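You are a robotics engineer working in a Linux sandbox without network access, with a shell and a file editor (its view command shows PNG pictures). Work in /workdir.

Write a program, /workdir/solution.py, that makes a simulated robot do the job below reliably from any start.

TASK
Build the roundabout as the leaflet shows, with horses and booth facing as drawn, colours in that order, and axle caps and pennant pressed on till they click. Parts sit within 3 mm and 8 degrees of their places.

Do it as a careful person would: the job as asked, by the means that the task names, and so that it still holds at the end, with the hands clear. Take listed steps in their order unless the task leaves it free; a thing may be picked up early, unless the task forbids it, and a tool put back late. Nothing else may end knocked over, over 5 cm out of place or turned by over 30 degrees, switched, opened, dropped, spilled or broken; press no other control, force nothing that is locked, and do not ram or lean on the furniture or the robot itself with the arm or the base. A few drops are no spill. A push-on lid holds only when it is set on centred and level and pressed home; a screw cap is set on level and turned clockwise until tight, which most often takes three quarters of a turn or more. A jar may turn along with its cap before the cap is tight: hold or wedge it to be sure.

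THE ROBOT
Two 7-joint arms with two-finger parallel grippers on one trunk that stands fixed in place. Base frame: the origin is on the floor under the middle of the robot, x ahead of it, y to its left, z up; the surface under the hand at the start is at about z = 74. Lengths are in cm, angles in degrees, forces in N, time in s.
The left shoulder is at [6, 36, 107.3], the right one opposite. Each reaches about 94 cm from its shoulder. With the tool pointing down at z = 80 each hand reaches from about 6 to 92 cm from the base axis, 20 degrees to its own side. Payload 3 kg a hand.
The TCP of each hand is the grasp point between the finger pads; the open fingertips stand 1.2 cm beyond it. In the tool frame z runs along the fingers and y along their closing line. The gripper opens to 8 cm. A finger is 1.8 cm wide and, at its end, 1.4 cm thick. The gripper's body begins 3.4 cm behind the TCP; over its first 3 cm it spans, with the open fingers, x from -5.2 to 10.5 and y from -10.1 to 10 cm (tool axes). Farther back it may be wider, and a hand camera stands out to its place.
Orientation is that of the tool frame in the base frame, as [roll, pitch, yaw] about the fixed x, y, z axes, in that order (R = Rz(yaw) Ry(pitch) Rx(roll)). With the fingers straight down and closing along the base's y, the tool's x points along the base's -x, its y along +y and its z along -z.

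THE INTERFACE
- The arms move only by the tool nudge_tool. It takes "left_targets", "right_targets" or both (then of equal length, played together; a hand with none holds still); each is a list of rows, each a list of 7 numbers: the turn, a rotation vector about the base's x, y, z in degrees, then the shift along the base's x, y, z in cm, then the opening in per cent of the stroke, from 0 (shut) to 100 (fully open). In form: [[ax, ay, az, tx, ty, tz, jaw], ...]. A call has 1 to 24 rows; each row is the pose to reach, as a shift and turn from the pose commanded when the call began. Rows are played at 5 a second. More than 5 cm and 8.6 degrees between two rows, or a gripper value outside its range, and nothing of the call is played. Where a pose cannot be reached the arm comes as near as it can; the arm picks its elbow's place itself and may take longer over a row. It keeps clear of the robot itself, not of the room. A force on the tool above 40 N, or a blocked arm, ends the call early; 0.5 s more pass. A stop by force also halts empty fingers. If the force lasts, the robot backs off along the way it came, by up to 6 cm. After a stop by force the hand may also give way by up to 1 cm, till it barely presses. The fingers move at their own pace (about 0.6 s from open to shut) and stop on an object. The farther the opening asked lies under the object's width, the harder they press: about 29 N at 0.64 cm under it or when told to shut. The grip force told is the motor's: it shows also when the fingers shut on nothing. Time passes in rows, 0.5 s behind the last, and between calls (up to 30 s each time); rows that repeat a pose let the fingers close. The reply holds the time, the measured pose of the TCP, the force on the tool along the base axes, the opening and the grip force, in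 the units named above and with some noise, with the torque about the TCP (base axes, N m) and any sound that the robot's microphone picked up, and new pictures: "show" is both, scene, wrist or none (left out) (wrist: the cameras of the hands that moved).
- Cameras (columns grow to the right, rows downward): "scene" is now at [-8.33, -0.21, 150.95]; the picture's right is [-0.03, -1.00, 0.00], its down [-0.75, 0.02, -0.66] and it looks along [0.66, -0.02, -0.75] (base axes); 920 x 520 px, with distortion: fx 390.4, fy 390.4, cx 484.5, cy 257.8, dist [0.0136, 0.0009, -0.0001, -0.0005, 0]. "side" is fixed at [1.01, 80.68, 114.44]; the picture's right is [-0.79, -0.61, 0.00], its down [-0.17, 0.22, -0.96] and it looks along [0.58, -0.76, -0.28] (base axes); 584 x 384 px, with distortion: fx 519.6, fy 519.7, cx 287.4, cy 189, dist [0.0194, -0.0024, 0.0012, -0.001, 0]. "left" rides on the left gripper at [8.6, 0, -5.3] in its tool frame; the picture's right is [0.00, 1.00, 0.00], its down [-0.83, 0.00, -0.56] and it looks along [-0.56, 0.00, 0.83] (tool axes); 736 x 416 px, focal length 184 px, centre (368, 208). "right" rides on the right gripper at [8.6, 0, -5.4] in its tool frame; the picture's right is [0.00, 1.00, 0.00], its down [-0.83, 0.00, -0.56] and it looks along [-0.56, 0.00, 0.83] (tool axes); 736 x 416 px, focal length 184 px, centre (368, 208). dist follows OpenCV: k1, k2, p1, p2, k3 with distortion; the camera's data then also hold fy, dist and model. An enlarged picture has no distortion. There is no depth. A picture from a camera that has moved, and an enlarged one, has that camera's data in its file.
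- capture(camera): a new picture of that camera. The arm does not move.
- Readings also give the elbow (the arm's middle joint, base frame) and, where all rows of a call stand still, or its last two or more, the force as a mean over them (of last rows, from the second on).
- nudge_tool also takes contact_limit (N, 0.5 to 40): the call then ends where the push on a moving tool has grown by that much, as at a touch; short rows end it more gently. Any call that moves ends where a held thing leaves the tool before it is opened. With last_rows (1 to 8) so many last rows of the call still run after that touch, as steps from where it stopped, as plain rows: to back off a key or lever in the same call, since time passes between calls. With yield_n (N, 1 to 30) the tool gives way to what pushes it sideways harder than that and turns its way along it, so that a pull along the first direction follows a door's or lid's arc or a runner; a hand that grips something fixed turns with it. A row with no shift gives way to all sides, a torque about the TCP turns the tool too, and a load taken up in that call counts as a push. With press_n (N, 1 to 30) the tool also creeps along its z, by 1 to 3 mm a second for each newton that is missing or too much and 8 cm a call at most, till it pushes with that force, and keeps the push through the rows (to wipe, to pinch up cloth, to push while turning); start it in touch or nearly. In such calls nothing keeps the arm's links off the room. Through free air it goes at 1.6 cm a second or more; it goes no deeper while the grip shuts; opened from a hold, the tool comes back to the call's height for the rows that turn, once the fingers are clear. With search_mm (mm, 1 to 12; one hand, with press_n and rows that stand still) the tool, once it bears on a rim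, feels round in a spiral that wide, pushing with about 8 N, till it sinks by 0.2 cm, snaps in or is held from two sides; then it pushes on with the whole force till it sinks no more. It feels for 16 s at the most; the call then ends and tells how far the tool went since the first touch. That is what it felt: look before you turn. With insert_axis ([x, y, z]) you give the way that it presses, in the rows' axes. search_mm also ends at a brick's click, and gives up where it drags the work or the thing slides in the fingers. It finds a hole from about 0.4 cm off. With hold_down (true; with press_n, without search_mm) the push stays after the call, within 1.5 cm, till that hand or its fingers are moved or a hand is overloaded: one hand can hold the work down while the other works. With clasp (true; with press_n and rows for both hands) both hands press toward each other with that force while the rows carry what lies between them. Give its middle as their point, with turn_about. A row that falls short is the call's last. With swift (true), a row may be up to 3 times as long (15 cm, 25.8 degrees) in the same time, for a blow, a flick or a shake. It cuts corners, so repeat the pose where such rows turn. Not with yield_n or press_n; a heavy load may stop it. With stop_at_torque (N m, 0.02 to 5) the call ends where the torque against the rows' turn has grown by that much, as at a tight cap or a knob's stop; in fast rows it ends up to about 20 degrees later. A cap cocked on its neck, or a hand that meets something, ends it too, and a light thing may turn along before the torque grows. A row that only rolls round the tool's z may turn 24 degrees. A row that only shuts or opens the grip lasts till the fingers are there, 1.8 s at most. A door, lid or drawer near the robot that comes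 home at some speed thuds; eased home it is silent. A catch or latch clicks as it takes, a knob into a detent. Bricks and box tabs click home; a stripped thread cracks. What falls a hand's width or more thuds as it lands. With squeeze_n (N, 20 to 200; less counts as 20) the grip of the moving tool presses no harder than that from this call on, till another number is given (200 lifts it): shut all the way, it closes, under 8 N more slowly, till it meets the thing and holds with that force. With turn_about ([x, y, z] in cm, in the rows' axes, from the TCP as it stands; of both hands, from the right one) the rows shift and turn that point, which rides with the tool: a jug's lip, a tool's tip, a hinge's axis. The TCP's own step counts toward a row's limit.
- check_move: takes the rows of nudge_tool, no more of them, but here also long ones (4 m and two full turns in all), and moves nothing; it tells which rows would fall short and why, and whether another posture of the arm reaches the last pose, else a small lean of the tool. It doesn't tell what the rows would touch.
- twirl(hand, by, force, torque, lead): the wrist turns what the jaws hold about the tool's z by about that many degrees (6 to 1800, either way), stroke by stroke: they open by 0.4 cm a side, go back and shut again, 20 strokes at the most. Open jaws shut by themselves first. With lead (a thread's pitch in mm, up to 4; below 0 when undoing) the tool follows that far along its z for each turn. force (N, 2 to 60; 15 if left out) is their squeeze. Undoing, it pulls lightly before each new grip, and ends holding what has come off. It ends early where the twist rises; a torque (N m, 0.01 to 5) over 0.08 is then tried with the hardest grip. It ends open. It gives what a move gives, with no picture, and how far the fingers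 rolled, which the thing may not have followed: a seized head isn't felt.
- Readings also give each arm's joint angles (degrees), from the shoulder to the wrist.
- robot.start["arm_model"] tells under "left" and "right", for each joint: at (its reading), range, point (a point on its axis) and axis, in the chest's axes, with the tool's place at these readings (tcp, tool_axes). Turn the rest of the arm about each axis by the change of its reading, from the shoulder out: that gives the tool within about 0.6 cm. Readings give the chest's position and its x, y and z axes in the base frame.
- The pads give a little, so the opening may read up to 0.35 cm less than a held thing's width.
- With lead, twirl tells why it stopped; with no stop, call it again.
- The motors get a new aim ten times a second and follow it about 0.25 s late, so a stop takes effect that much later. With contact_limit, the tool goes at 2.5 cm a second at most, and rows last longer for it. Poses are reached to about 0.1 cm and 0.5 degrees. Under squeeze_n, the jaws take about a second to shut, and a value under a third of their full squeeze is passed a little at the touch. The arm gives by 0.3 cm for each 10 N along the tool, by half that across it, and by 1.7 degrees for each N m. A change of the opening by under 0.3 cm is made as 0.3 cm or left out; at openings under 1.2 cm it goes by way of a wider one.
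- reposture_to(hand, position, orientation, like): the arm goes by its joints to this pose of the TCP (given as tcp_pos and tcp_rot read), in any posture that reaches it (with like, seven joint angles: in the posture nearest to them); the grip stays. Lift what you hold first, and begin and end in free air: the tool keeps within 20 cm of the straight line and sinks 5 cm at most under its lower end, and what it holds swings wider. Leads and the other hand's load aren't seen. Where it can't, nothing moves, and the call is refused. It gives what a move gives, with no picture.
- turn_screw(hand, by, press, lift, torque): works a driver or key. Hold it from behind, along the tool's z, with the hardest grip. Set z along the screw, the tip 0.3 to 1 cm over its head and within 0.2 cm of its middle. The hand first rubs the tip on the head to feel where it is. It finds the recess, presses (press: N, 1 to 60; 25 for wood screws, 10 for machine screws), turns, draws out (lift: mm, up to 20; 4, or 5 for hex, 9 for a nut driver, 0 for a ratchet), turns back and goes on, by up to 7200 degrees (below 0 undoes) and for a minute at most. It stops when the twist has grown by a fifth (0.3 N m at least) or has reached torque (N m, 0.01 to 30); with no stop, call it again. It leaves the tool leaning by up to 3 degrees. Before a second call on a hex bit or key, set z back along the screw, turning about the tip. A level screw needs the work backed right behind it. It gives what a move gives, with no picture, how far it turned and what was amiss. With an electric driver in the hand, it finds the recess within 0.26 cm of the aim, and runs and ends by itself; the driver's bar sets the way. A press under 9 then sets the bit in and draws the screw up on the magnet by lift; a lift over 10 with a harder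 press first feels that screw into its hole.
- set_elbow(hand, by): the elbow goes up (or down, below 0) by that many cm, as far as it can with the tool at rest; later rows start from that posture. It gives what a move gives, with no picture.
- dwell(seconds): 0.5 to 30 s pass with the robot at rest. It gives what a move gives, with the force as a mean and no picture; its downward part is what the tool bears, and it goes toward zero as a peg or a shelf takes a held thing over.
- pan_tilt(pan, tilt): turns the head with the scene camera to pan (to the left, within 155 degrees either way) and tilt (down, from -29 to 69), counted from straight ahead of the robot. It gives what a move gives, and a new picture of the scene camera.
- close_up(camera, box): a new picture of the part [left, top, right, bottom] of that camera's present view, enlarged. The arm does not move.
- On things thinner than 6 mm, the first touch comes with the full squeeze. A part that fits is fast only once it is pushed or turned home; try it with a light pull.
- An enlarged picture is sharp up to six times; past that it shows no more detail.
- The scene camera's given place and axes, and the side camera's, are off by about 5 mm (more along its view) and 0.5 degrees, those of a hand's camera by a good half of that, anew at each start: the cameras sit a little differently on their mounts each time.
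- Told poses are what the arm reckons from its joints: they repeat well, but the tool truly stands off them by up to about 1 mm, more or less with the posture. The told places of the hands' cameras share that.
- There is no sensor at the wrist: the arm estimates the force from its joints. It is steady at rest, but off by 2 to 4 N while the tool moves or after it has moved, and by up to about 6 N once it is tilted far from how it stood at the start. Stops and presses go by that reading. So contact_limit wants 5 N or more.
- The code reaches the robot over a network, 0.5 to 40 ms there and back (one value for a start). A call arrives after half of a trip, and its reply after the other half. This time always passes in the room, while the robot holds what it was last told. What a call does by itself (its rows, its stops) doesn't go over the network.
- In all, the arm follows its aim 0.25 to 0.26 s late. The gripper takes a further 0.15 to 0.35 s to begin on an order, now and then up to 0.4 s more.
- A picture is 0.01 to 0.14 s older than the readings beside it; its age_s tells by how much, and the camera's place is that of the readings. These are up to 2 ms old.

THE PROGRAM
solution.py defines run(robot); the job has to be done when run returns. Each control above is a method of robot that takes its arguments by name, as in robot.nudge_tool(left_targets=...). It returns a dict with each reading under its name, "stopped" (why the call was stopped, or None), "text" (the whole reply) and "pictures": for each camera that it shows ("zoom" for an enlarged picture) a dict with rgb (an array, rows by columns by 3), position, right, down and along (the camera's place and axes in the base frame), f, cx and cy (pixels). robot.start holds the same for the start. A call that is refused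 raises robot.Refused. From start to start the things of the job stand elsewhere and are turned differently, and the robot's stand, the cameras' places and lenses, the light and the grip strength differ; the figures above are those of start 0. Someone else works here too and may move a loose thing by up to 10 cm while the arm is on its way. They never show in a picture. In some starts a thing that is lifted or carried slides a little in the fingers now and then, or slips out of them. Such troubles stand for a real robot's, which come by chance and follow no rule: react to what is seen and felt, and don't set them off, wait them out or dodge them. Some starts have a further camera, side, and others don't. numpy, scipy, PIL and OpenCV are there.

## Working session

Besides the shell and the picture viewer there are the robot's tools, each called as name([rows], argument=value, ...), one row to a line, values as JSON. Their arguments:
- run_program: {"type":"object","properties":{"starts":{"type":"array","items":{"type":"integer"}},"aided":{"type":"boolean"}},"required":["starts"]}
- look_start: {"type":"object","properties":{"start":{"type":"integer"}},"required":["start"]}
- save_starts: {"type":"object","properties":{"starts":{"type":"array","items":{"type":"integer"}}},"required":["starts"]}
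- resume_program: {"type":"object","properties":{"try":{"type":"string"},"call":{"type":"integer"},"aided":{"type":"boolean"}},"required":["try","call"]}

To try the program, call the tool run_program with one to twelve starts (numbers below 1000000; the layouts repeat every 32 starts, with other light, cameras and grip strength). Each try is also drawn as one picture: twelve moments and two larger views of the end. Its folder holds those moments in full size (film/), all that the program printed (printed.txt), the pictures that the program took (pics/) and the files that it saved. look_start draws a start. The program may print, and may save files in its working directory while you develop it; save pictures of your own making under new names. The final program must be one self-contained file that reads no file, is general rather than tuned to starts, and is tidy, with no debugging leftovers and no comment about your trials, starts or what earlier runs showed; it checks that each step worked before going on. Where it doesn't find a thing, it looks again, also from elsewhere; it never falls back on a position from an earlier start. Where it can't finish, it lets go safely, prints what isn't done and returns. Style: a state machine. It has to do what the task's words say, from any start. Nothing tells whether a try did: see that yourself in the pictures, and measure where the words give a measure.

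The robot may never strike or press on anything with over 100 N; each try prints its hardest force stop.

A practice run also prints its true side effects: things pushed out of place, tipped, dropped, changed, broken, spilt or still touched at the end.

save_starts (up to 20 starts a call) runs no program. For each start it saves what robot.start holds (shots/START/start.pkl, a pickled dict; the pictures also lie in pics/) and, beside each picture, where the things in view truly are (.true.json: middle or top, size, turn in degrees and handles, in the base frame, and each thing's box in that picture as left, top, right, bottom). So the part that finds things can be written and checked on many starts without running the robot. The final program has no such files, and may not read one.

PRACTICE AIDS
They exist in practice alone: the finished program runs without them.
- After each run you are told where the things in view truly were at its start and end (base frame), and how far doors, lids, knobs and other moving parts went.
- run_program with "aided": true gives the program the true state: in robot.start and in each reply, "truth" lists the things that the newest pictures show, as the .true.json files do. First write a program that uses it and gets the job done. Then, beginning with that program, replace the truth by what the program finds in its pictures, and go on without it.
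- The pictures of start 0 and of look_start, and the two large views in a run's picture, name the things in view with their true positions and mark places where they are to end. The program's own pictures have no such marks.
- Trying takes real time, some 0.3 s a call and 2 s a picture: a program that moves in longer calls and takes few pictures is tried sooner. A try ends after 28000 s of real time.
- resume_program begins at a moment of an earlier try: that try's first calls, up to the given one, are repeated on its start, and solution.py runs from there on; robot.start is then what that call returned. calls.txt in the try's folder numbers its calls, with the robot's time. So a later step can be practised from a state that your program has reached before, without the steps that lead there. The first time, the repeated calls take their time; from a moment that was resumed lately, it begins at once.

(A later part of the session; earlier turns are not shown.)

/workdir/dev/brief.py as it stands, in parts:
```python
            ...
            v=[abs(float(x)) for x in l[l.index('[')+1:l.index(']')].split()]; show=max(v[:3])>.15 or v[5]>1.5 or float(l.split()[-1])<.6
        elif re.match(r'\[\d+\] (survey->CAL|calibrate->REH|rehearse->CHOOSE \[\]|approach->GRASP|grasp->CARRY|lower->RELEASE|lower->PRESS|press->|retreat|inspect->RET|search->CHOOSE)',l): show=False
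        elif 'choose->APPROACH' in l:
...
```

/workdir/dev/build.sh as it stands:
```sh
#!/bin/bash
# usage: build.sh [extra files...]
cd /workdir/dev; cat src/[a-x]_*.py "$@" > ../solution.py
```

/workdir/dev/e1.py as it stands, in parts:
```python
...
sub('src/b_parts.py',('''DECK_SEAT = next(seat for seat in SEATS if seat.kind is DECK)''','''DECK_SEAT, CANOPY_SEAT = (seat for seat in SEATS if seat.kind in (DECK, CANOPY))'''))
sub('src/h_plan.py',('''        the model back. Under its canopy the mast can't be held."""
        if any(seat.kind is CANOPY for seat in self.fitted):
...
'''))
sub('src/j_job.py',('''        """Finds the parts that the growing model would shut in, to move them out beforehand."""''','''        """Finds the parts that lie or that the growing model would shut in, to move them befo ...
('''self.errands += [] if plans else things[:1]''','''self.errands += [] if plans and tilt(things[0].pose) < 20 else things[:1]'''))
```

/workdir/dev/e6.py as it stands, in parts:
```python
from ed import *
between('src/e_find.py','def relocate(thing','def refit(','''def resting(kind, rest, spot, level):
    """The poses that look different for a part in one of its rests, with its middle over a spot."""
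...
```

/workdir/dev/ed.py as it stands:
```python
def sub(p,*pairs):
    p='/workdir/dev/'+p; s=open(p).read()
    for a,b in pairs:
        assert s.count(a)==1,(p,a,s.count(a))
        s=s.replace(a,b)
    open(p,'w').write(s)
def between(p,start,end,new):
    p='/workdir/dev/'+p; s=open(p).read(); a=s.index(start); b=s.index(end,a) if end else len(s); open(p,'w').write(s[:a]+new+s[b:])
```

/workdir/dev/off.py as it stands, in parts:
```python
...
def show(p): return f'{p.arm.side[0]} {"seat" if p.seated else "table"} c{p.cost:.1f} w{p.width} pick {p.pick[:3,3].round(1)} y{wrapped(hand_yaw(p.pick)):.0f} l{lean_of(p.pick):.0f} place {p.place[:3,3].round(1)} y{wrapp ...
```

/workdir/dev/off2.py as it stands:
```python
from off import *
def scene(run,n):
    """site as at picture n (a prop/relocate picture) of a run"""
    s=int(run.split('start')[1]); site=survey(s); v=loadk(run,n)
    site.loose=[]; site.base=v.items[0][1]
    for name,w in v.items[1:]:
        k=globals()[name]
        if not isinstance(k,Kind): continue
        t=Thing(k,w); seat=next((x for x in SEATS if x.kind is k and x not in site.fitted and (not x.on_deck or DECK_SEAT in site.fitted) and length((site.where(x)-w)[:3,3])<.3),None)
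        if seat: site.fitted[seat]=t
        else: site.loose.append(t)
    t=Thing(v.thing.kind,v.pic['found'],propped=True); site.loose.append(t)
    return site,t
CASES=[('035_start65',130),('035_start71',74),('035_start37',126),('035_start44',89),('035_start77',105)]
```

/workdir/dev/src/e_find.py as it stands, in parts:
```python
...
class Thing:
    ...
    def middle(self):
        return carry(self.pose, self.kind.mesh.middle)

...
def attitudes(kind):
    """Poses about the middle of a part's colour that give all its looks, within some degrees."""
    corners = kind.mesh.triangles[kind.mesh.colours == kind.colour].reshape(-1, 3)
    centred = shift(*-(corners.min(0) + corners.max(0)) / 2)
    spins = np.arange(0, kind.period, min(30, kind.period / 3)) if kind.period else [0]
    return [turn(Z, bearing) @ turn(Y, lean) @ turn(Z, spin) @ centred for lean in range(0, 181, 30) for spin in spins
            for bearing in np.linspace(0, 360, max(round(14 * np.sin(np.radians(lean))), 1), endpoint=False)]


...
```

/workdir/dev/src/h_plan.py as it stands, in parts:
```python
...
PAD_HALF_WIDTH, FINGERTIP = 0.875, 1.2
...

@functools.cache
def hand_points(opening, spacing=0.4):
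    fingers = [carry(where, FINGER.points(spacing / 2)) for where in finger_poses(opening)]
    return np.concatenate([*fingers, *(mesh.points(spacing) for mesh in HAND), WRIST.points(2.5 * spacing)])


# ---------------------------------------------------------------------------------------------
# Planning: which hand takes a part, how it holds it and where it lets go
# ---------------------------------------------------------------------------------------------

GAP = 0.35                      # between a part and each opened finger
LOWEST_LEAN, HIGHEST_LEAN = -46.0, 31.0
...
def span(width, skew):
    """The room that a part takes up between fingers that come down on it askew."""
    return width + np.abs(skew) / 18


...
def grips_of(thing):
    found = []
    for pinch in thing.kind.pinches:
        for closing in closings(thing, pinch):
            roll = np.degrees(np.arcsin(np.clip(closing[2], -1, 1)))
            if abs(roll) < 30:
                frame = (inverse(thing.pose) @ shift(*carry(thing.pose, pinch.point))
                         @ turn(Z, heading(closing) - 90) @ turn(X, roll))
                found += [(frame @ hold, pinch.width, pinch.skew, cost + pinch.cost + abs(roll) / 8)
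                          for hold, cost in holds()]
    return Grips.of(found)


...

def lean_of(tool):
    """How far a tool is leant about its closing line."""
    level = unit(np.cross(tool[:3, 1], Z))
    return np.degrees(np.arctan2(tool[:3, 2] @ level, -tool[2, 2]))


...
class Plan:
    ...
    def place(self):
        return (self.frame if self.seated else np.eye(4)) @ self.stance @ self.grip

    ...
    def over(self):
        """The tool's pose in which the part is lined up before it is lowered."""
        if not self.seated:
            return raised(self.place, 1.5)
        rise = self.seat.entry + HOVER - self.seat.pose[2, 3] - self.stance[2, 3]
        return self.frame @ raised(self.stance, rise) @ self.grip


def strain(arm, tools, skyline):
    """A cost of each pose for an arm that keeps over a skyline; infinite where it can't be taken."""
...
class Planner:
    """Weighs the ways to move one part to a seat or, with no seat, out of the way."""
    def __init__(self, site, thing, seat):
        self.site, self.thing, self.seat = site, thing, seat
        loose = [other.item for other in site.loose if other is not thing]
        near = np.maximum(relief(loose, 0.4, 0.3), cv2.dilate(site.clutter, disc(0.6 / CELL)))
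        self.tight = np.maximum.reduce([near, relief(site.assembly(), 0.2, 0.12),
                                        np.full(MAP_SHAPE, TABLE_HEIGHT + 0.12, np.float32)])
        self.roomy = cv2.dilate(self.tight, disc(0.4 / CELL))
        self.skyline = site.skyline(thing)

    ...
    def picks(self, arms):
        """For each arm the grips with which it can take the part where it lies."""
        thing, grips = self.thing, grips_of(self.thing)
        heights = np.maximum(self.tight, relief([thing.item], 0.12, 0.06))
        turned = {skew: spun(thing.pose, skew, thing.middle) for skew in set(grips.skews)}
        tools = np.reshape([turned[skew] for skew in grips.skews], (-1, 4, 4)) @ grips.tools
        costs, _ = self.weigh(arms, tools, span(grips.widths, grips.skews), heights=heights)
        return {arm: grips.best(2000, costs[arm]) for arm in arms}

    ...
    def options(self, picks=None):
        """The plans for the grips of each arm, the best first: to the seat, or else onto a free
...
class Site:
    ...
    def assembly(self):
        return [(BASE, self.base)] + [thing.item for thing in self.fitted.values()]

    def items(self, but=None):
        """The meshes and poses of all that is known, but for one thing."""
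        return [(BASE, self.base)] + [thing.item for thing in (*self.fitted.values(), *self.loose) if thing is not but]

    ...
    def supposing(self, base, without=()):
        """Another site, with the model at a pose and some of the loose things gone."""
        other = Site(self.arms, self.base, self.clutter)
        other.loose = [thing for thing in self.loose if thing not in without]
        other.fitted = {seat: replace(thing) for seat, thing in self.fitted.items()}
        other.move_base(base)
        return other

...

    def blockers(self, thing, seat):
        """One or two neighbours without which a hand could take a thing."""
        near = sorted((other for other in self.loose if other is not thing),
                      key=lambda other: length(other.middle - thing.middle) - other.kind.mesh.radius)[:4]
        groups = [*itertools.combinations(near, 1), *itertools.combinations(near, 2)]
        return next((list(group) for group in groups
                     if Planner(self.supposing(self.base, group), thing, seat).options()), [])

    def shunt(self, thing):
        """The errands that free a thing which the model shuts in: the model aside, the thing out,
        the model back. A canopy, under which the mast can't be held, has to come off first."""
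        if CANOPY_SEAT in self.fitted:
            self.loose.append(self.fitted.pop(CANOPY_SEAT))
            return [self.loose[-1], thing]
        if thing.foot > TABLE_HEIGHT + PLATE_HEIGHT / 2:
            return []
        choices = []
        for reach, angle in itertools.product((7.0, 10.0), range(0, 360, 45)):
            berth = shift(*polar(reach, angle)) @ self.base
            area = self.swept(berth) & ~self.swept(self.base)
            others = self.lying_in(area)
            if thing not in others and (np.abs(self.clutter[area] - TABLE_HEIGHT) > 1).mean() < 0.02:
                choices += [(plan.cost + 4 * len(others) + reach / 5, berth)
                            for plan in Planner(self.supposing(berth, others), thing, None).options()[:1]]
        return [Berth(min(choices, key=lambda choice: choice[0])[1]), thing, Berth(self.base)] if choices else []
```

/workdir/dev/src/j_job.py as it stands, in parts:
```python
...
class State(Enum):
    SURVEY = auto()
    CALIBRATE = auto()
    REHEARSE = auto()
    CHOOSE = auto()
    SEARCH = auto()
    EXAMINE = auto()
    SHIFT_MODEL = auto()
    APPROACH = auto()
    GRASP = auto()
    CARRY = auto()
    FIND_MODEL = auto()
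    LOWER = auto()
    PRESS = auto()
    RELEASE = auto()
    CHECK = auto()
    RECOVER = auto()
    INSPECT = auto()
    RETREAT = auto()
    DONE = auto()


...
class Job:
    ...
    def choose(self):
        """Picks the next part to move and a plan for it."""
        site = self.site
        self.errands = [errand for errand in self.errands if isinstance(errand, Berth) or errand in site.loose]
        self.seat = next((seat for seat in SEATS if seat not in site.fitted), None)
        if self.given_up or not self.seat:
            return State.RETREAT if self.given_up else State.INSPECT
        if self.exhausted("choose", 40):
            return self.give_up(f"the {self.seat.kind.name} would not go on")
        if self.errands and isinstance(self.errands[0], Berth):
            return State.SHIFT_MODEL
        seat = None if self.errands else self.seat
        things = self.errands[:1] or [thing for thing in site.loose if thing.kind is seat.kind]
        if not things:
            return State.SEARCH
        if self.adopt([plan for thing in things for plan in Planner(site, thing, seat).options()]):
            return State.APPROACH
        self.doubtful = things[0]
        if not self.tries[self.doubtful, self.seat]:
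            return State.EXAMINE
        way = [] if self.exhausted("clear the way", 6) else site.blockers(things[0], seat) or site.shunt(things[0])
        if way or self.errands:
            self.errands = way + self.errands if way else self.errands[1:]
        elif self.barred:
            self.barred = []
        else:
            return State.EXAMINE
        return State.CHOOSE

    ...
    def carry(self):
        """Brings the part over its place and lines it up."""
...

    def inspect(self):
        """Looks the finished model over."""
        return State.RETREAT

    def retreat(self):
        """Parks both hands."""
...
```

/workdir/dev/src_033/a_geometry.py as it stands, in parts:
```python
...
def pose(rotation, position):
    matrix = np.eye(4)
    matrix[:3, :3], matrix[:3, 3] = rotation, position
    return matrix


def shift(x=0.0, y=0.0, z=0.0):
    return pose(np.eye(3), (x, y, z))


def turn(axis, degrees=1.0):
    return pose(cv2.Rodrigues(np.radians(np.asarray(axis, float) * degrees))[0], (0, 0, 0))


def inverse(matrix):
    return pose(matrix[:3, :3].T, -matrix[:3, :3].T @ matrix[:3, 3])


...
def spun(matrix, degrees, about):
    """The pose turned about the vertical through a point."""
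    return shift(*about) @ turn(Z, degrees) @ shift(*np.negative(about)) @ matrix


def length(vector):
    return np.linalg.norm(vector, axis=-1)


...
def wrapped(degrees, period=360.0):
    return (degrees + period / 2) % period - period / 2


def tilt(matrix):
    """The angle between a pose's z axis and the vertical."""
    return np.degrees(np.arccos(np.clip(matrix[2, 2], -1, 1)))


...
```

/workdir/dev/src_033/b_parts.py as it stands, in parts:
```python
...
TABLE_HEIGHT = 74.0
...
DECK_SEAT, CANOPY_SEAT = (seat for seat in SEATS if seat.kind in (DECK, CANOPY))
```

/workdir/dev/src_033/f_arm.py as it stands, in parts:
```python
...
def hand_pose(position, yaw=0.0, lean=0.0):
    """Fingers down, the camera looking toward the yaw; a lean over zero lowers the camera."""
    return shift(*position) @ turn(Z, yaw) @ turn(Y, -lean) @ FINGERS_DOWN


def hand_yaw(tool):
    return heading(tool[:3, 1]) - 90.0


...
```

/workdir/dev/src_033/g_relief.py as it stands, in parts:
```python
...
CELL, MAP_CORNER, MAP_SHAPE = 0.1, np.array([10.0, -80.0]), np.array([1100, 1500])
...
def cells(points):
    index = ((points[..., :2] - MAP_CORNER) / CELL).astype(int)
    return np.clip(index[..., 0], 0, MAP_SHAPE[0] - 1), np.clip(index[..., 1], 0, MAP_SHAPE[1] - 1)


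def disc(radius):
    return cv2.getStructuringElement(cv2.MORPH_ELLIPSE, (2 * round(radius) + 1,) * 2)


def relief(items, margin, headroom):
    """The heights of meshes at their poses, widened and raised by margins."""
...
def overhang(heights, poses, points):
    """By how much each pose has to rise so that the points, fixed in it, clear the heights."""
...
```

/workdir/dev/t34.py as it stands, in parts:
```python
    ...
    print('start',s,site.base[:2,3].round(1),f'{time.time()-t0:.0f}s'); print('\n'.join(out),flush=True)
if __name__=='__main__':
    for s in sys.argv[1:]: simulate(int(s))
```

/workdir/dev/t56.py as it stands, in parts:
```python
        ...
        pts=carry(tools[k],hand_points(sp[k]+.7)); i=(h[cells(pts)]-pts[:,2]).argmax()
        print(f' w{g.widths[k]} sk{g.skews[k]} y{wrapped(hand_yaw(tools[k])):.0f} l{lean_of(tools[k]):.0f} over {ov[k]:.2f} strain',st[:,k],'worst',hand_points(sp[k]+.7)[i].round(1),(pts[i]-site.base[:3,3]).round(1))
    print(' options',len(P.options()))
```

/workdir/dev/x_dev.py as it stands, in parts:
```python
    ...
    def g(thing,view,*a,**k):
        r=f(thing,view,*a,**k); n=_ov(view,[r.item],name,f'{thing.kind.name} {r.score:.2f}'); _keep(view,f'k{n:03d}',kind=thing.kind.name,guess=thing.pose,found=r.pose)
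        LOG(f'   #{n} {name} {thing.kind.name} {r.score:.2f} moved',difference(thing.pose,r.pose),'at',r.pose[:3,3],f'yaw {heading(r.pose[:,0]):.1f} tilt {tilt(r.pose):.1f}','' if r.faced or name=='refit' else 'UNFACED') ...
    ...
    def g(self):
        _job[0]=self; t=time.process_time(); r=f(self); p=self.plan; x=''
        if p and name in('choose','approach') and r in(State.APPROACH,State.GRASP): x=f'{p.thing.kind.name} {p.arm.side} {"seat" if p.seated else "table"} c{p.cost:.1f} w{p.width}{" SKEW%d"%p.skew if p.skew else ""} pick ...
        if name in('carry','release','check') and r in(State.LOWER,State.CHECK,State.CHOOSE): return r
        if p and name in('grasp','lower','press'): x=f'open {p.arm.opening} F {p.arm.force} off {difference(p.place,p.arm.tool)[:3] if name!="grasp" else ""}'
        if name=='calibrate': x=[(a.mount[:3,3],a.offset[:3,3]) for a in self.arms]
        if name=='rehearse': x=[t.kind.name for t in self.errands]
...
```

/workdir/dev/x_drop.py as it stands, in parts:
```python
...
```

```bash
cd /workdir/dev && python - <<'E'
from ed import *
sub('src/e_find.py',
('''    return [turn(Z, bearing) @ turn(Y, lean) @ turn(Z, spin) @ centred for lean in range(0, 181, 30) for spin in spins
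''','''    leans = np.arange(0, max(90, *map(tilt, kind.rests)) + 29, 30)
    return [turn(Z, bearing) @ turn(Y, lean) @ turn(Z, spin) @ centred for lean in leans for spin in spins
'''))
sub('src/h_plan.py',
('''        near = np.maximum(relief(loose, 0.4, 0.3), cv2.dilate(site.clutter, disc(0.6 / CELL)))
        self.tight = np.maximum.reduce([near, relief(site.assembly(), 0.2, 0.12),
                                        np.full(MAP_SHAPE, TABLE_HEIGHT + 0.12, np.float32)])
''','''        near = np.maximum(relief(loose, 0.4, 0.3), cv2.dilate(site.clutter, disc(0.6 / CELL)))
        self.near = np.maximum(near, TABLE_HEIGHT + 0.12)
        self.tight = np.maximum(self.near, relief(site.assembly(), 0.2, 0.12))
'''),
('''        """For each arm the grips with which it can take the part where it lies."""
        thing, grips = self.thing, grips_of(self.thing)
        heights = np.maximum(self.tight, relief([thing.item], 0.12, 0.06))
''','''        """For each arm the grips with which it can take the part where it lies. For a part that
        has fallen on the model, the fingers may brush past the model."""
        thing, grips = self.thing, grips_of(self.thing)
        around = np.maximum(self.near, relief(self.site.assembly(), 0, 0)) if thing.propped else self.tight
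        heights = np.maximum(around, relief([thing.item], 0.12, 0.06))
'''),
('''        """Another site, with the model at a pose and some of the loose things gone."""''','''        """Another site, with the model at a pose and some things gone."""'''),
('''for seat, thing in self.fitted.items()}
        other.move_base''','''for seat, thing in self.fitted.items() if thing not in without}
        other.move_base'''))
between('src/h_plan.py','    def blockers(self','        if thing.foot >','''    def loosen(self, things):
        """Counts fitted things, which are to be taken off again, among the loose ones."""
        self.loose += [thing for thing in things if thing not in self.loose]
        self.fitted = {seat: thing for seat, thing in self.fitted.items() if thing not in things}

    def blockers(self, thing, seat):
        """The errands that free a thing which its neighbours shut in: as few of them as will do.
        For a thing that has fallen on the model, parts may have to come off again."""
        def frees(group):
            return Planner(self.supposing(self.base, group), thing, None if thing.propped else seat).options()

        others = [other for other in self.loose if other is not thing]
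        if thing.propped:
            others += [other for place, other in self.fitted.items() if place.on_two_pins]
        near = sorted(others, key=lambda other: length(other.middle - thing.middle) - other.kind.mesh.radius)[:5]
        if not frees(near):
            return []
        for other in near[::-1]:
            fewer = [kept for kept in near if kept is not other]
            near = fewer if fewer and frees(fewer) else near
        self.loosen(near)
        return near + [thing] * thing.propped

    def shunt(self, thing):
        """The errands that free a thing which the model shuts in: the model aside, the thing out,
        the model back."""
''')
sub('src/j_job.py',
('''    INSPECT = auto()
''',''),
('''            return State.RETREAT if self.given_up else State.INSPECT
''','''            return State.RETREAT
'''),
('''    def inspect(self):
        """Looks the finished model over."""
        return State.RETREAT

''',''),
('''site.blockers(things[0], seat) or site.shunt(things[0])''','''site.clearing(things[0], seat)'''))
open('src/h_plan.py','a').write('''
    def clearing(self, thing, seat):
        """The errands that free a thing. A canopy covers all that could be moved, and comes off first."""
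        if CANOPY_SEAT in self.fitted and length((thing.middle - self.base[:3, 3])[:2]) < 20:
            canopy = self.fitted[CANOPY_SEAT]
            self.loosen([canopy])
            return [canopy, thing]
        return self.blockers(thing, seat) or self.shunt(thing)
''')
E
tail -32 src/h_plan.py; cat > t57.py <<'E'
from off2 import *
for run,n in CASES:
    site,t=scene(run,n); print('==',run,t.kind.name,t.middle,len(site.fitted))
    if tilt(t.pose)>150 and 'drum' in t.kind.name: t.pose=t.pose@shift(z=2.19)@turn(X,180)
    p=Planner(site,t,None).options(); t0=time.time()
    if p: print(show(p[0]),len(p)); continue
    way=site.clearing(t,None); print([(o.kind.name,o.middle.round(1)) for o in way],time.time()-t0)
    for o in way:
        p=Planner(site,o,None).options(); print('  ',o.kind.name,show(p[0]) if p else None)
        if p: o.pose=p[0].place@inverse(p[0].grip)
E
python t57.py
```

```text
            others += [other for place, other in self.fitted.items() if place.on_two_pins]
        near = sorted(others, key=lambda other: length(other.middle - thing.middle) - other.kind.mesh.radius)[:5]
        if not frees(near):
            return []
        for other in near[::-1]:
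            fewer = [kept for kept in near if kept is not other]
            near = fewer if fewer and frees(fewer) else near
        self.loosen(near)
        return near + [thing] * thing.propped

    def shunt(self, thing):
        """The errands that free a thing which the model shuts in: the model aside, the thing out,
        the model back."""
        if thing.foot > TABLE_HEIGHT + PLATE_HEIGHT / 2:
            return []
        choices = []
        for reach, angle in itertools.product((7.0, 10.0), range(0, 360, 45)):
            berth = shift(*polar(reach, angle)) @ self.base
            area = self.swept(berth) & ~self.swept(self.base)
            others = self.lying_in(area)
            if thing not in others and (np.abs(self.clutter[area] - TABLE_HEIGHT) > 1).mean() < 0.02:
                choices += [(plan.cost + 4 * len(others) + reach / 5, berth)
                            for plan in Planner(self.supposing(berth, others), thing, None).options()[:1]]
        return [Berth(min(choices, key=lambda choice: choice[0])[1]), thing, Berth(self.base)] if choices else []

    def clearing(self, thing, seat):
        """The errands that free a thing. A canopy covers all that could be moved, and comes off first."""
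        if CANOPY_SEAT in self.fitted and length((thing.middle - self.base[:3, 3])[:2]) < 20:
            canopy = self.fitted[CANOPY_SEAT]
            self.loosen([canopy])
            return [canopy, thing]
        return self.blockers(thing, seat) or self.shunt(thing)
== 035_start65 red drum [66.311  6.268 80.601] 15
[('red horse', array([69.3,  7.9, 81.4])), ('red drum', array([66.3,  6.3, 80.6]))] 2.878998279571533
   red horse l table c11.7 w1.05 pick [69.4  8.1 82.7] y72 l-46 place [48.  14.1 77.3] y90 l-46
   red drum l table c12.3 w2.2 pick [66.3  6.3 81.5] y-53 l-29 place [38.  14.  76.2] y-53 l-29
== 035_start71 red horse [68.426  5.455 80.058] 9
l table c15.7 w2.92 pick [68.3  6.1 81.2] y-116 l-38 place [40.9 10.6 75.8] y-116 l-38 151
== 035_start37 red drum [69.532  6.105 80.416] 15
[('yellow horse', array([67.5,  7.1, 81.4])), ('teal horse', array([72.1,  7. , 81.4])), ('red drum', array([69.5,  6.1, 80.4]))] 4.015044212341309
   yellow horse None
   teal horse l table c12.2 w1.05 pick [72.2  7.  82.8] y-13 l-20 place [47.9 -0.  77.4] y180 l-20
   red drum None
== 035_start44 yellow horse [65.673  6.133 81.033] 10
[('red horse', array([69.3,  8.1, 81.4])), ('yellow horse', array([65.7,  6.1, 81. ]))] 2.443542957305908
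   red horse l table c11.0 w3.35 pick [69.3  8.1 82.5] y0 l-10 place [49.  17.  77.1] y60 l-10
   yellow horse r table c11.5 w3.35 pick [65.5  6.5 81.8] y-60 l-38 place [ 50.2 -11.3  76.5] y120 l-38
== 035_start77 teal horse [68.676 13.872 77.991] 13
[] 0.2173323631286621
```

```bash
cd /workdir/dev && python - <<'E'
from ed import *
sub('src/h_plan.py',
('''        if CANOPY_SEAT in self.fitted and length((thing.middle - self.base[:3, 3])[:2]) < 20:''','''        if CANOPY_SEAT in self.fitted:'''))
sub('src/j_job.py',
('''        things = self.errands[:1] or [thing for thing in site.loose if thing.kind is seat.kind]
''','''        things = (list(itertools.takewhile(lambda errand: errand in site.loose, self.errands))
                  or [thing for thing in site.loose if thing.kind is seat.kind])
'''))
E
cat > t58.py <<'E'
from off2 import *
def why(site,t):
    P=Planner(site,t,None); g=grips_of(t)
    turned = {skew: spun(t.pose, skew, t.middle) for skew in set(g.skews)}
    tools = np.reshape([turned[skew] for skew in g.skews], (-1, 4, 4)) @ g.tools
    h=np.maximum(np.maximum(P.near,relief(site.assembly(),0,0)) if t.propped else P.tight,relief([t.item],.12,.06)); sp=span(g.widths,g.skews)
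    ov=np.zeros(len(sp))
    for w in set(sp): ov[sp==w]=overhang(h,tools[sp==w],hand_points(w+.7))
    st=np.array([strain(a,tools,P.skyline) for a in site.arms])
    for k in np.argsort(ov)[:6]:
        pts=carry(tools[k],hand_points(sp[k]+.7)); i=(h[cells(pts)]-pts[:,2]).argmax()
        print(f' w{g.widths[k]} sk{g.skews[k]} y{wrapped(hand_yaw(tools[k])):.0f} l{lean_of(tools[k]):.0f} over {ov[k]:.2f} strain',st[:,k],'worst',hand_points(sp[k]+.7)[i].round(1),(pts[i]-site.base[:3,3]).round(1))
    print(' options',len(P.options()))
if __name__=='__main__':
    site,t=scene(*CASES[4]); why(site,t)
    site,t=scene(*CASES[2]); t.pose=t.pose@shift(z=2.19)@turn(X,180); way=site.clearing(t,None); site.loose.remove(way[1]); why(site,way[0]); why(site,t)
E
python t58.py
```

```text
 w3.35 sk0.0 y-120 l0 over -0.55 strain [inf inf] worst [-2.8 -1.5 -4.3] [1.3 4.2 7.9]
 w3.35 sk0.0 y-120 l0 over -0.43 strain [inf inf] worst [-2.8 -1.5 -4.3] [1.3 4.2 7.8]
 w3.35 sk0.0 y-120 l0 over -0.28 strain [inf inf] worst [-2.8 -1.5 -4.3] [1.3 4.2 7.6]
 w3.35 sk0.0 y-120 l0 over -0.08 strain [inf inf] worst [-2.8 -1.5 -4.3] [1.3 4.2 7.4]
 w3.35 sk0.0 y60 l-46 over 0.00 strain [ 0. inf] worst [0.7 2.3 1.2] [1.4 6.1 3.4]
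 w3.35 sk0.0 y60 l-46 over 0.24 strain [ 0. inf] worst [0.6 2.  1.2] [1.7 6.  3.1]
 options 0
 w1.05 sk-18.0 y12 l31 over 0.16 strain [0.    0.081] worst [ 0.3 -1.4  1.2] [-1.5  2.7  5.7]
 w1.05 sk-18.0 y-168 l-29 over 0.18 strain [0.    0.081] worst [-0.3  1.4  1.2] [-1.6  2.7  5.7]
 w1.05 sk-18.0 y-168 l-46 over 0.21 strain [0.    0.191] worst [-0.6  1.4  1.2] [-1.7  2.7  5.7]
 w1.05 sk-18.0 y-168 l-20 over 0.22 strain [0.    0.081] worst [-0.1  1.4  1.2] [-1.6  2.7  5.6]
 w1.05 sk-18.0 y12 l20 over 0.22 strain [0.    0.081] worst [ 0.1 -1.4  1.2] [-1.6  2.7  5.6]
 w1.05 sk-18.0 y-168 l-38 over 0.23 strain [0.   0.08] worst [-0.6  1.4  1.2] [-1.7  2.7  5.6]
 options 0
 w2.4 sk0.0 y117 l-20 over 1.78 strain [inf inf] worst [-0.9  2.7 -0.1] [-2.9  2.5  5.5]
 w2.4 sk0.0 y-63 l20 over 1.79 strain [inf inf] worst [-4.2 -1.5 -4.3] [-0.2  0.2 11.1]
 w2.4 sk0.0 y117 l-29 over 1.82 strain [4.92 0.15] worst [-0.9  2.6 -0.5] [-2.9  2.7  5.8]
 w2.4 sk0.0 y132 l-46 over 1.83 strain [5.529 0.063] worst [0.7 1.8 1.2] [-0.7  1.   5.6]
 w2.4 sk0.0 y117 l-20 over 1.87 strain [inf inf] worst [-0.9  2.6 -0.5] [-2.8  2.7  5.7]
 w2.4 sk0.0 y-63 l20 over 1.88 strain [inf inf] worst [ 0.9 -2.7 -0.2] [-2.9  2.6  5.7]
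 options 0
```

```bash
cd /workdir/dev && python - <<'E'
from ed import *
between('src/h_plan.py','@functools.cache\ndef holds','def lean_of','''@functools.cache
def holds(cramped):
    """The tool's poses about a pinched point, each with a cost. The point lies toward the pads'
    lower corner or, where room is short, also toward the other one."""
    return [(hand_pose((0, 0, 0), 0, lean)
             @ shift(-np.clip(0.016 * lean + aside, inset - PAD_HALF_WIDTH, PAD_HALF_WIDTH - inset), 0, inset - FINGERTIP),
             ((lean + 12) / 40) ** 2 + 8 * (0.75 - inset) ** 2 + abs(aside))
            for lean in LEANS for inset in INSETS for aside in ((0, -1, 1) if cramped else (0,))]


''')
sub('src/h_plan.py',
('for hold, cost in holds()]','for hold, cost in holds(thing.propped)]'),
('''        near = np.maximum(relief(loose, 0.4, 0.3), cv2.dilate(site.clutter, disc(0.6 / CELL)))
        self.near = np.maximum(near, TABLE_HEIGHT + 0.12)
        self.tight = np.maximum(self.near, relief(site.assembly(), 0.2, 0.12))
''','''        self.ground = np.maximum(cv2.dilate(site.clutter, disc(0.6 / CELL)), TABLE_HEIGHT + 0.12)
        self.tight = np.maximum.reduce([self.ground, relief(loose, 0.4, 0.3), relief(site.assembly(), 0.2, 0.12)])
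'''),
('''        has fallen on the model, the fingers may brush past the model."""''','''        lies on the model, the fingers may brush past its neighbours."""'''),
('''np.maximum(self.near, relief(self.site.assembly(), 0, 0)) if''','''np.maximum(self.ground, relief(self.site.items(thing), 0, 0)) if'''),
('''        self.loose += [thing for thing in things if thing not in self.loose]
        self.fitted = {seat: thing for seat, thing in self.fitted.items() if thing not in things}
''','''        for seat, thing in list(self.fitted.items()):
            if thing in things:
                thing.propped = True
                self.loose.append(self.fitted.pop(seat))
'''))
E
cat > t57.py <<'E'
from off2 import *
for run,n in CASES:
    site,t=scene(run,n); print('==',run,t.kind.name,t.middle,len(site.fitted))
    if tilt(t.pose)>150 and 'drum' in t.kind.name: t.pose=t.pose@shift(z=2.19)@turn(X,180)
    t0=time.time(); p=Planner(site,t,None).options(); print(round(time.time()-t0,1)); t0=time.time()
    if p: print(show(p[0]),len(p)); continue
    way=site.clearing(t,None); print([(o.kind.name,o.middle.round(1)) for o in way],time.time()-t0)
    while way:
        p=sorted([p for o in way for p in Planner(site,o,None).options()[:1]],key=lambda p:p.cost)
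        if not p: print('STUCK'); break
        p=p[0]; print('  ',p.thing.kind.name,show(p)); p.thing.pose=p.place@inverse(p.grip); way.remove(p.thing)
E
python t57.py
```

```text
== 035_start65 red drum [66.311  6.268 80.601] 15
1.0
[('red horse', array([69.3,  7.9, 81.4])), ('red drum', array([66.3,  6.3, 80.6]))] 3.594296932220459
   red horse l table c7.5 w1.05 pick [69.3  7.8 82.6] y-90 l-29 place [49.1  5.1 77.2] y30 l-29
   red drum l table c12.3 w2.2 pick [66.3  6.3 81.5] y-53 l-29 place [48.  15.  76.2] y-53 l-29
== 035_start71 red horse [68.426  5.455 80.058] 9
0.6
l table c15.7 w2.92 pick [68.3  6.1 81.2] y-116 l-38 place [40.9 10.6 75.8] y-116 l-38 362
== 035_start37 red drum [69.532  6.105 80.416] 15
0.5
[('yellow horse', array([67.5,  7.1, 81.4])), ('red drum', array([69.5,  6.1, 80.4]))] 5.294102907180786
   yellow horse l table c9.8 w1.05 pick [66.8  6.7 82.5] y-150 l-20 place [48.8 14.  77.1] y0 l-20
   red drum l table c10.1 w2.4 pick [70.2  6.7 81.4] y42 l-20 place [48.9  0.  76.2] y0 l-19
== 035_start44 yellow horse [65.673  6.133 81.033] 10
0.2
[('red horse', array([69.3,  8.1, 81.4])), ('yellow horse', array([65.7,  6.1, 81. ]))] 2.9261422157287598
   red horse l table c7.2 w1.05 pick [69.3  7.9 82.3] y-90 l-29 place [49.2 16.9 76.9] y-30 l-29
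   yellow horse r table c11.5 w3.35 pick [65.5  6.5 81.8] y-60 l-38 place [ 50.  -10.6  76.5] y-90 l-38
== 035_start77 teal horse [68.676 13.872 77.991] 13
0.6
l table c13.2 w3.35 pick [68.8 14.2 79. ] y60 l-29 place [48.7 13.8 77. ] y-150 l-29 400
```

```bash
cd /workdir/dev && sed -i 's/inspect->RET|//' brief.py && ./build.sh x_dev.py x_drop.py
```

```text
(no output)
```

run_program(starts=[65,71,77,37,44], aided=true)

```text
start 65: the program ran to its end; ended at 1513 s after 1032 calls; force stops 0; side effects: none; picture: runs/036_start65/film.png
truly, at the start (base frame, cm): thrust collar middle [49.9, 0.3, 74.4], turned -109.0 degrees; large gear middle [44.9, 26.5, 75.2], turned -1.0 degrees; idler gear middle [69.3, -35.2, 74.5], turned -159.0 degrees; red crank wheel middle [53.5, -7.1, 75.5], turned -95.0 degrees; pay booth middle [77.5, -20.4, 76.1], turned 174.0 degrees; roundabout deck middle [73.9, 29.0, 75.0], turned 104.0 degrees; red horse middle [68.8, -19.0, 75.9], turned 111.0 degrees; teal horse middle [47.3, 11.2, 75.9], turned -134.0 degrees; yellow horse middle [55.3, -0.5, 75.9], turned 94.0 degrees; red horse middle [48.2, -19.5, 75.9], turned 164.0 degrees; teal horse middle [53.9, -22.9, 75.9], turned 71.0 degrees; yellow horse middle [79.5, 12.0, 75.9], turned -126.0 degrees; purple striped drum middle [59.1, -28.1, 75.1], turned 56.0 degrees; red striped drum middle [46.7, -8.4, 75.1], turned 64.0 degrees; striped canopy middle [91.7, -29.5, 75.3], turned 70.0 degrees; axle cap middle [59.2, 22.0, 74.5], turned 103.0 degrees
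truly, at the end (base frame, cm): thrust collar middle [64.7, 8.1, 76.4], turned -80.0 degrees; large gear middle [64.7, 8.0, 78.0], turned -93.0 degrees; idler gear middle [64.7, 2.5, 77.3], turned -180.0 degrees; red crank wheel middle [64.7, -0.6, 78.3], turned -90.0 degrees; pay booth middle [69.1, -0.2, 78.1], turned -90.0 degrees; roundabout deck middle [64.7, 8.0, 80.2], turned -84.0 degrees; red horse middle [60.1, 7.5, 81.3], turned -84.0 degrees; teal horse middle [62.8, 3.8, 81.4], turned -24.0 degrees; yellow horse middle [42.1, 23.5, 75.9], turned 91.0 degrees; red horse middle [48.0, 6.1, 75.9], turned 90.0 degrees; teal horse middle [66.5, 12.3, 81.3], turned 156.0 degrees; yellow horse middle [62.0, 11.7, 81.3], turned -144.0 degrees; purple striped drum middle [64.7, 8.0, 82.3], turned 36.0 degrees; red striped drum middle [67.0, 10.0, 80.6], turned -97.0 degrees; striped canopy middle [91.7, -29.5, 75.3], turned 70.0 degrees; axle cap middle [64.7, 2.5, 78.5], turned 103.0 degrees
The yellow horse slipped out of the fingers.
The yellow horse slipped out of the fingers.
The red drum slipped out of the fingers.
Giving up: the model is not in sight
Not fitted: red horse, yellow horse, red drum, canopy, pennant

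start 71: the program ran to its end; ended at 729 s after 392 calls; force stops 0; side effects: none; picture: runs/036_start71/film.png
truly, at the start (base frame, cm): thrust collar middle [79.2, 7.4, 74.4], turned -154.0 degrees; large gear middle [62.0, 33.0, 75.2], turned 84.0 degrees; idler gear middle [73.0, -9.9, 74.5], turned -98.0 degrees; red crank wheel middle [76.8, -16.9, 75.5], turned 86.0 degrees; pay booth middle [82.4, -17.9, 76.1], turned 75.0 degrees; roundabout deck middle [76.6, 25.4, 75.0], turned -36.0 degrees; red horse middle [57.2, 3.4, 75.9], turned -43.0 degrees; teal horse middle [82.6, -2.3, 75.9], turned 102.0 degrees; yellow horse middle [47.8, 1.6, 75.9], turned -146.0 degrees; red horse middle [44.3, -3.8, 75.9], turned 59.0 degrees; teal horse middle [57.4, -17.4, 75.9], turned -23.0 degrees; yellow horse middle [49.5, -12.1, 75.9], turned -170.0 degrees; purple striped drum middle [61.1, 18.7, 75.1], turned -69.0 degrees; red striped drum middle [90.8, -25.9, 75.1], turned 111.0 degrees; striped canopy middle [85.3, -37.5, 75.3], turned 33.0 degrees; axle cap middle [81.3, 12.3, 74.5], turned 153.0 degrees
truly, at the end (base frame, cm): thrust collar middle [69.7, 8.0, 76.4], turned 161.0 degrees; large gear middle [69.7, 8.0, 78.0], turned 30.0 degrees; idler gear middle [69.7, 2.5, 77.3], turned 0.0 degrees; red crank wheel middle [69.7, -0.6, 78.3], turned -90.0 degrees; pay booth middle [74.1, -0.3, 78.1], turned -90.0 degrees; roundabout deck middle [69.7, 8.0, 80.2], turned 90.0 degrees; red horse middle [74.3, 8.1, 81.3], turned 90.0 degrees; teal horse middle [82.6, -2.3, 75.9], turned 102.0 degrees; yellow horse middle [47.8, 1.6, 75.9], turned -146.0 degrees; red horse middle [68.9, 5.4, 80.0], turned -118.0 degrees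; teal horse middle [57.4, -17.4, 75.9], turned -23.0 degrees; yellow horse middle [49.5, -12.1, 75.9], turned -170.0 degrees; purple striped drum middle [61.1, 18.7, 75.1], turned -69.0 degrees; red striped drum middle [90.8, -25.9, 75.1], turned 111.0 degrees; striped canopy middle [85.3, -37.5, 75.3], turned 33.0 degrees; axle cap middle [69.7, -0.6, 78.5], turned -102.0 degrees
The red horse slipped out of the fingers.
Giving up: no hand can take the red horse
Not fitted: red horse, yellow horse, yellow horse, teal horse, teal horse, purple drum, red drum, canopy, pennant

start 77: the program ran to its end; ended at 1301 s after 789 calls; force stops 0; side effects: none; picture: runs/036_start77/film.png
truly, at the start (base frame, cm): thrust collar middle [49.2, -5.6, 74.4], turned 132.0 degrees; large gear middle [52.9, 21.7, 75.2], turned -96.0 degrees; idler gear middle [53.8, -20.7, 74.5], turned -143.0 degrees; red crank wheel middle [65.5, -15.7, 75.5], turned 135.0 degrees; pay booth middle [74.1, -21.7, 76.1], turned -173.0 degrees; roundabout deck middle [73.6, 28.2, 75.0], turned -86.0 degrees; red horse middle [54.2, 5.0, 75.9], turned -99.0 degrees; teal horse middle [90.0, -29.2, 75.9], turned 37.0 degrees; yellow horse middle [53.4, -14.0, 75.9], turned 43.0 degrees; red horse middle [62.5, 22.6, 75.9], turned 125.0 degrees; teal horse middle [79.8, 3.5, 75.9], turned -103.0 degrees; yellow horse middle [44.4, 9.3, 75.9], turned 92.0 degrees; purple striped drum middle [68.5, -7.1, 75.1], turned -157.0 degrees; red striped drum middle [74.8, 16.8, 75.1], turned 48.0 degrees; striped canopy middle [69.3, -38.0, 75.3], turned -150.0 degrees; axle cap middle [57.7, -13.8, 74.5], turned 74.0 degrees
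truly, at the end (base frame, cm): thrust collar middle [64.7, 8.0, 76.4], turned -17.0 degrees; large gear middle [64.7, 8.0, 78.0], turned -90.0 degrees; idler gear middle [64.7, 2.5, 77.3], turned -180.0 degrees; red crank wheel middle [64.7, -0.6, 78.3], turned -90.0 degrees; pay booth middle [69.1, -0.3, 78.1], turned -90.0 degrees; roundabout deck middle [64.7, 8.1, 80.2], turned 91.0 degrees; red horse middle [69.3, 8.2, 81.3], turned 91.0 degrees; teal horse middle [65.3, 10.1, 80.0], turned 144.0 degrees; yellow horse middle [62.3, 12.0, 81.4], turned -149.0 degrees; red horse middle [60.1, 8.0, 81.3], turned -90.0 degrees; teal horse middle [62.5, 4.0, 81.3], turned -29.0 degrees; yellow horse middle [67.1, 4.1, 81.3], turned 31.0 degrees; purple striped drum middle [64.7, 8.1, 82.3], turned -89.0 degrees; red striped drum middle [64.7, 8.1, 84.5], turned 31.0 degrees; striped canopy middle [51.8, -3.0, 75.3], turned 116.0 degrees; axle cap middle [64.7, 2.5, 78.5], turned -169.0 degrees
The teal horse slipped out of the fingers.
The teal horse slipped out of the fingers.
The canopy slipped out of the fingers.
Giving up: the canopy is nowhere to be seen
Not fitted: canopy, pennant

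start 37: the program ran to its end; ended at 956 s after 597 calls; force stops 0; side effects: none; picture: runs/036_start37/film.png
truly, at the start (base frame, cm): thrust collar middle [81.5, 13.7, 74.4], turned 8.0 degrees; large gear middle [54.5, 4.2, 75.2], turned -83.0 degrees; idler gear middle [48.8, 13.0, 74.5], turned 166.0 degrees; red crank wheel middle [66.8, -17.0, 75.5], turned 4.0 degrees; pay booth middle [77.4, -39.2, 76.1], turned -4.0 degrees; roundabout deck middle [66.4, 25.5, 75.0], turned 102.0 degrees; red horse middle [81.6, -14.5, 75.9], turned 128.0 degrees; teal horse middle [52.6, -23.2, 75.9], turned -107.0 degrees; yellow horse middle [68.6, -25.5, 75.9], turned -158.0 degrees; red horse middle [74.8, -22.7, 75.9], turned 43.0 degrees; teal horse middle [80.5, -2.2, 75.9], turned 5.0 degrees; yellow horse middle [56.7, -3.3, 75.9], turned -4.0 degrees; purple striped drum middle [76.3, -12.1, 75.1], turned -83.0 degrees; red striped drum middle [67.6, -34.8, 75.1], turned -15.0 degrees; striped canopy middle [93.0, -33.4, 75.3], turned -10.0 degrees; axle cap middle [72.0, -13.7, 74.5], turned 1.0 degrees
truly, at the end (base frame, cm): thrust collar middle [69.7, 3.0, 76.4], turned -81.0 degrees; large gear middle [69.7, 3.0, 78.0], turned -30.0 degrees; idler gear middle [69.7, -2.5, 77.3], turned -180.0 degrees; red crank wheel middle [69.7, -5.6, 78.3], turned -91.0 degrees; pay booth middle [74.1, -5.3, 78.1], turned -90.0 degrees; roundabout deck middle [69.7, 3.0, 80.2], turned 150.0 degrees; red horse middle [65.1, 3.0, 81.3], turned -90.0 degrees; teal horse middle [71.9, 7.0, 81.3], turned 149.0 degrees; yellow horse middle [67.4, 7.0, 81.3], turned -150.0 degrees; red horse middle [74.3, 3.1, 81.3], turned 90.0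 degrees; teal horse middle [67.5, -1.0, 81.3], turned -30.0 degrees; yellow horse middle [72.1, -0.9, 81.3], turned 30.0 degrees; purple striped drum middle [91.3, 40.7, 75.1], turned 66.0 degrees; red striped drum middle [67.6, -34.8, 75.1], turned -15.0 degrees; striped canopy middle [93.0, -33.4, 75.3], turned -10.0 degrees; axle cap middle [69.7, -5.6, 78.5], turned 46.0 degrees
The red horse slipped out of the fingers.
The purple drum slipped out of the fingers.
Giving up: no hand can take the purple drum
Not fitted: purple drum, red drum, canopy, pennant

start 44: the program ran to its end; ended at 1850 s after 1081 calls; force stops 0; side effects: none; picture: runs/036_start44/film.png
truly, at the start (base frame, cm): thrust collar middle [50.4, 35.3, 74.4], turned 82.0 degrees; large gear middle [78.5, 17.4, 75.2], turned 9.0 degrees; idler gear middle [57.0, -9.8, 74.5], turned 152.0 degrees; red crank wheel middle [53.1, 14.1, 75.5], turned 159.0 degrees; pay booth middle [61.1, -26.3, 76.1], turned 30.0 degrees; roundabout deck middle [71.7, 32.6, 75.0], turned -88.0 degrees; red horse middle [78.6, 9.1, 75.9], turned 171.0 degrees; teal horse middle [41.8, -18.5, 75.9], turned 160.0 degrees; yellow horse middle [73.8, -16.8, 75.9], turned 92.0 degrees; red horse middle [58.0, 21.4, 75.9], turned 159.0 degrees; teal horse middle [76.2, -2.2, 75.9], turned 52.0 degrees; yellow horse middle [49.4, 6.9, 75.9], turned -177.0 degrees; purple striped drum middle [75.9, -11.4, 75.1], turned 147.0 degrees; red striped drum middle [41.8, 8.4, 75.1], turned 107.0 degrees; striped canopy middle [81.7, -32.3, 75.3], turned 119.0 degrees; axle cap middle [49.6, 1.0, 74.5], turned 97.0 degrees
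truly, at the end (base frame, cm): thrust collar middle [64.7, 8.0, 76.4], turned 97.0 degrees; large gear middle [64.7, 8.1, 78.0], turned -62.0 degrees; idler gear middle [64.7, 2.6, 77.3], turned 89.0 degrees; red crank wheel middle [64.7, -0.6, 78.3], turned -90.0 degrees; pay booth middle [69.1, -0.2, 78.1], turned -90.0 degrees; roundabout deck middle [64.7, 8.1, 80.2], turned 127.0 degrees; red horse middle [65.3, 3.5, 81.4], turned 7.0 degrees; teal horse middle [60.4, 9.8, 81.3], turned -113.0 degrees; yellow horse middle [68.4, 10.9, 81.3], turned 127.0 degrees; red horse middle [64.1, 13.4, 81.6], turned -174.0 degrees; teal horse middle [69.0, 6.3, 81.4], turned 67.0 degrees; yellow horse middle [61.0, 5.3, 81.3], turned -53.0 degrees; purple striped drum middle [64.7, 8.0, 82.3], turned -114.0 degrees; red striped drum middle [64.7, 8.0, 84.5], turned -52.0 degrees; striped canopy middle [63.4, 11.0, 85.0], turned -28.0 degrees; axle cap middle [64.7, -0.6, 78.5], turned -63.0 degrees
The red horse slipped out of the fingers.
The yellow horse slipped out of the fingers.
The teal horse slipped out of the fingers.
The teal horse slipped out of the fingers.
The red drum slipped out of the fingers.
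The canopy slipped out of the fingers.
Giving up: the canopy is nowhere to be seen
Not fitted: canopy, pennant
```

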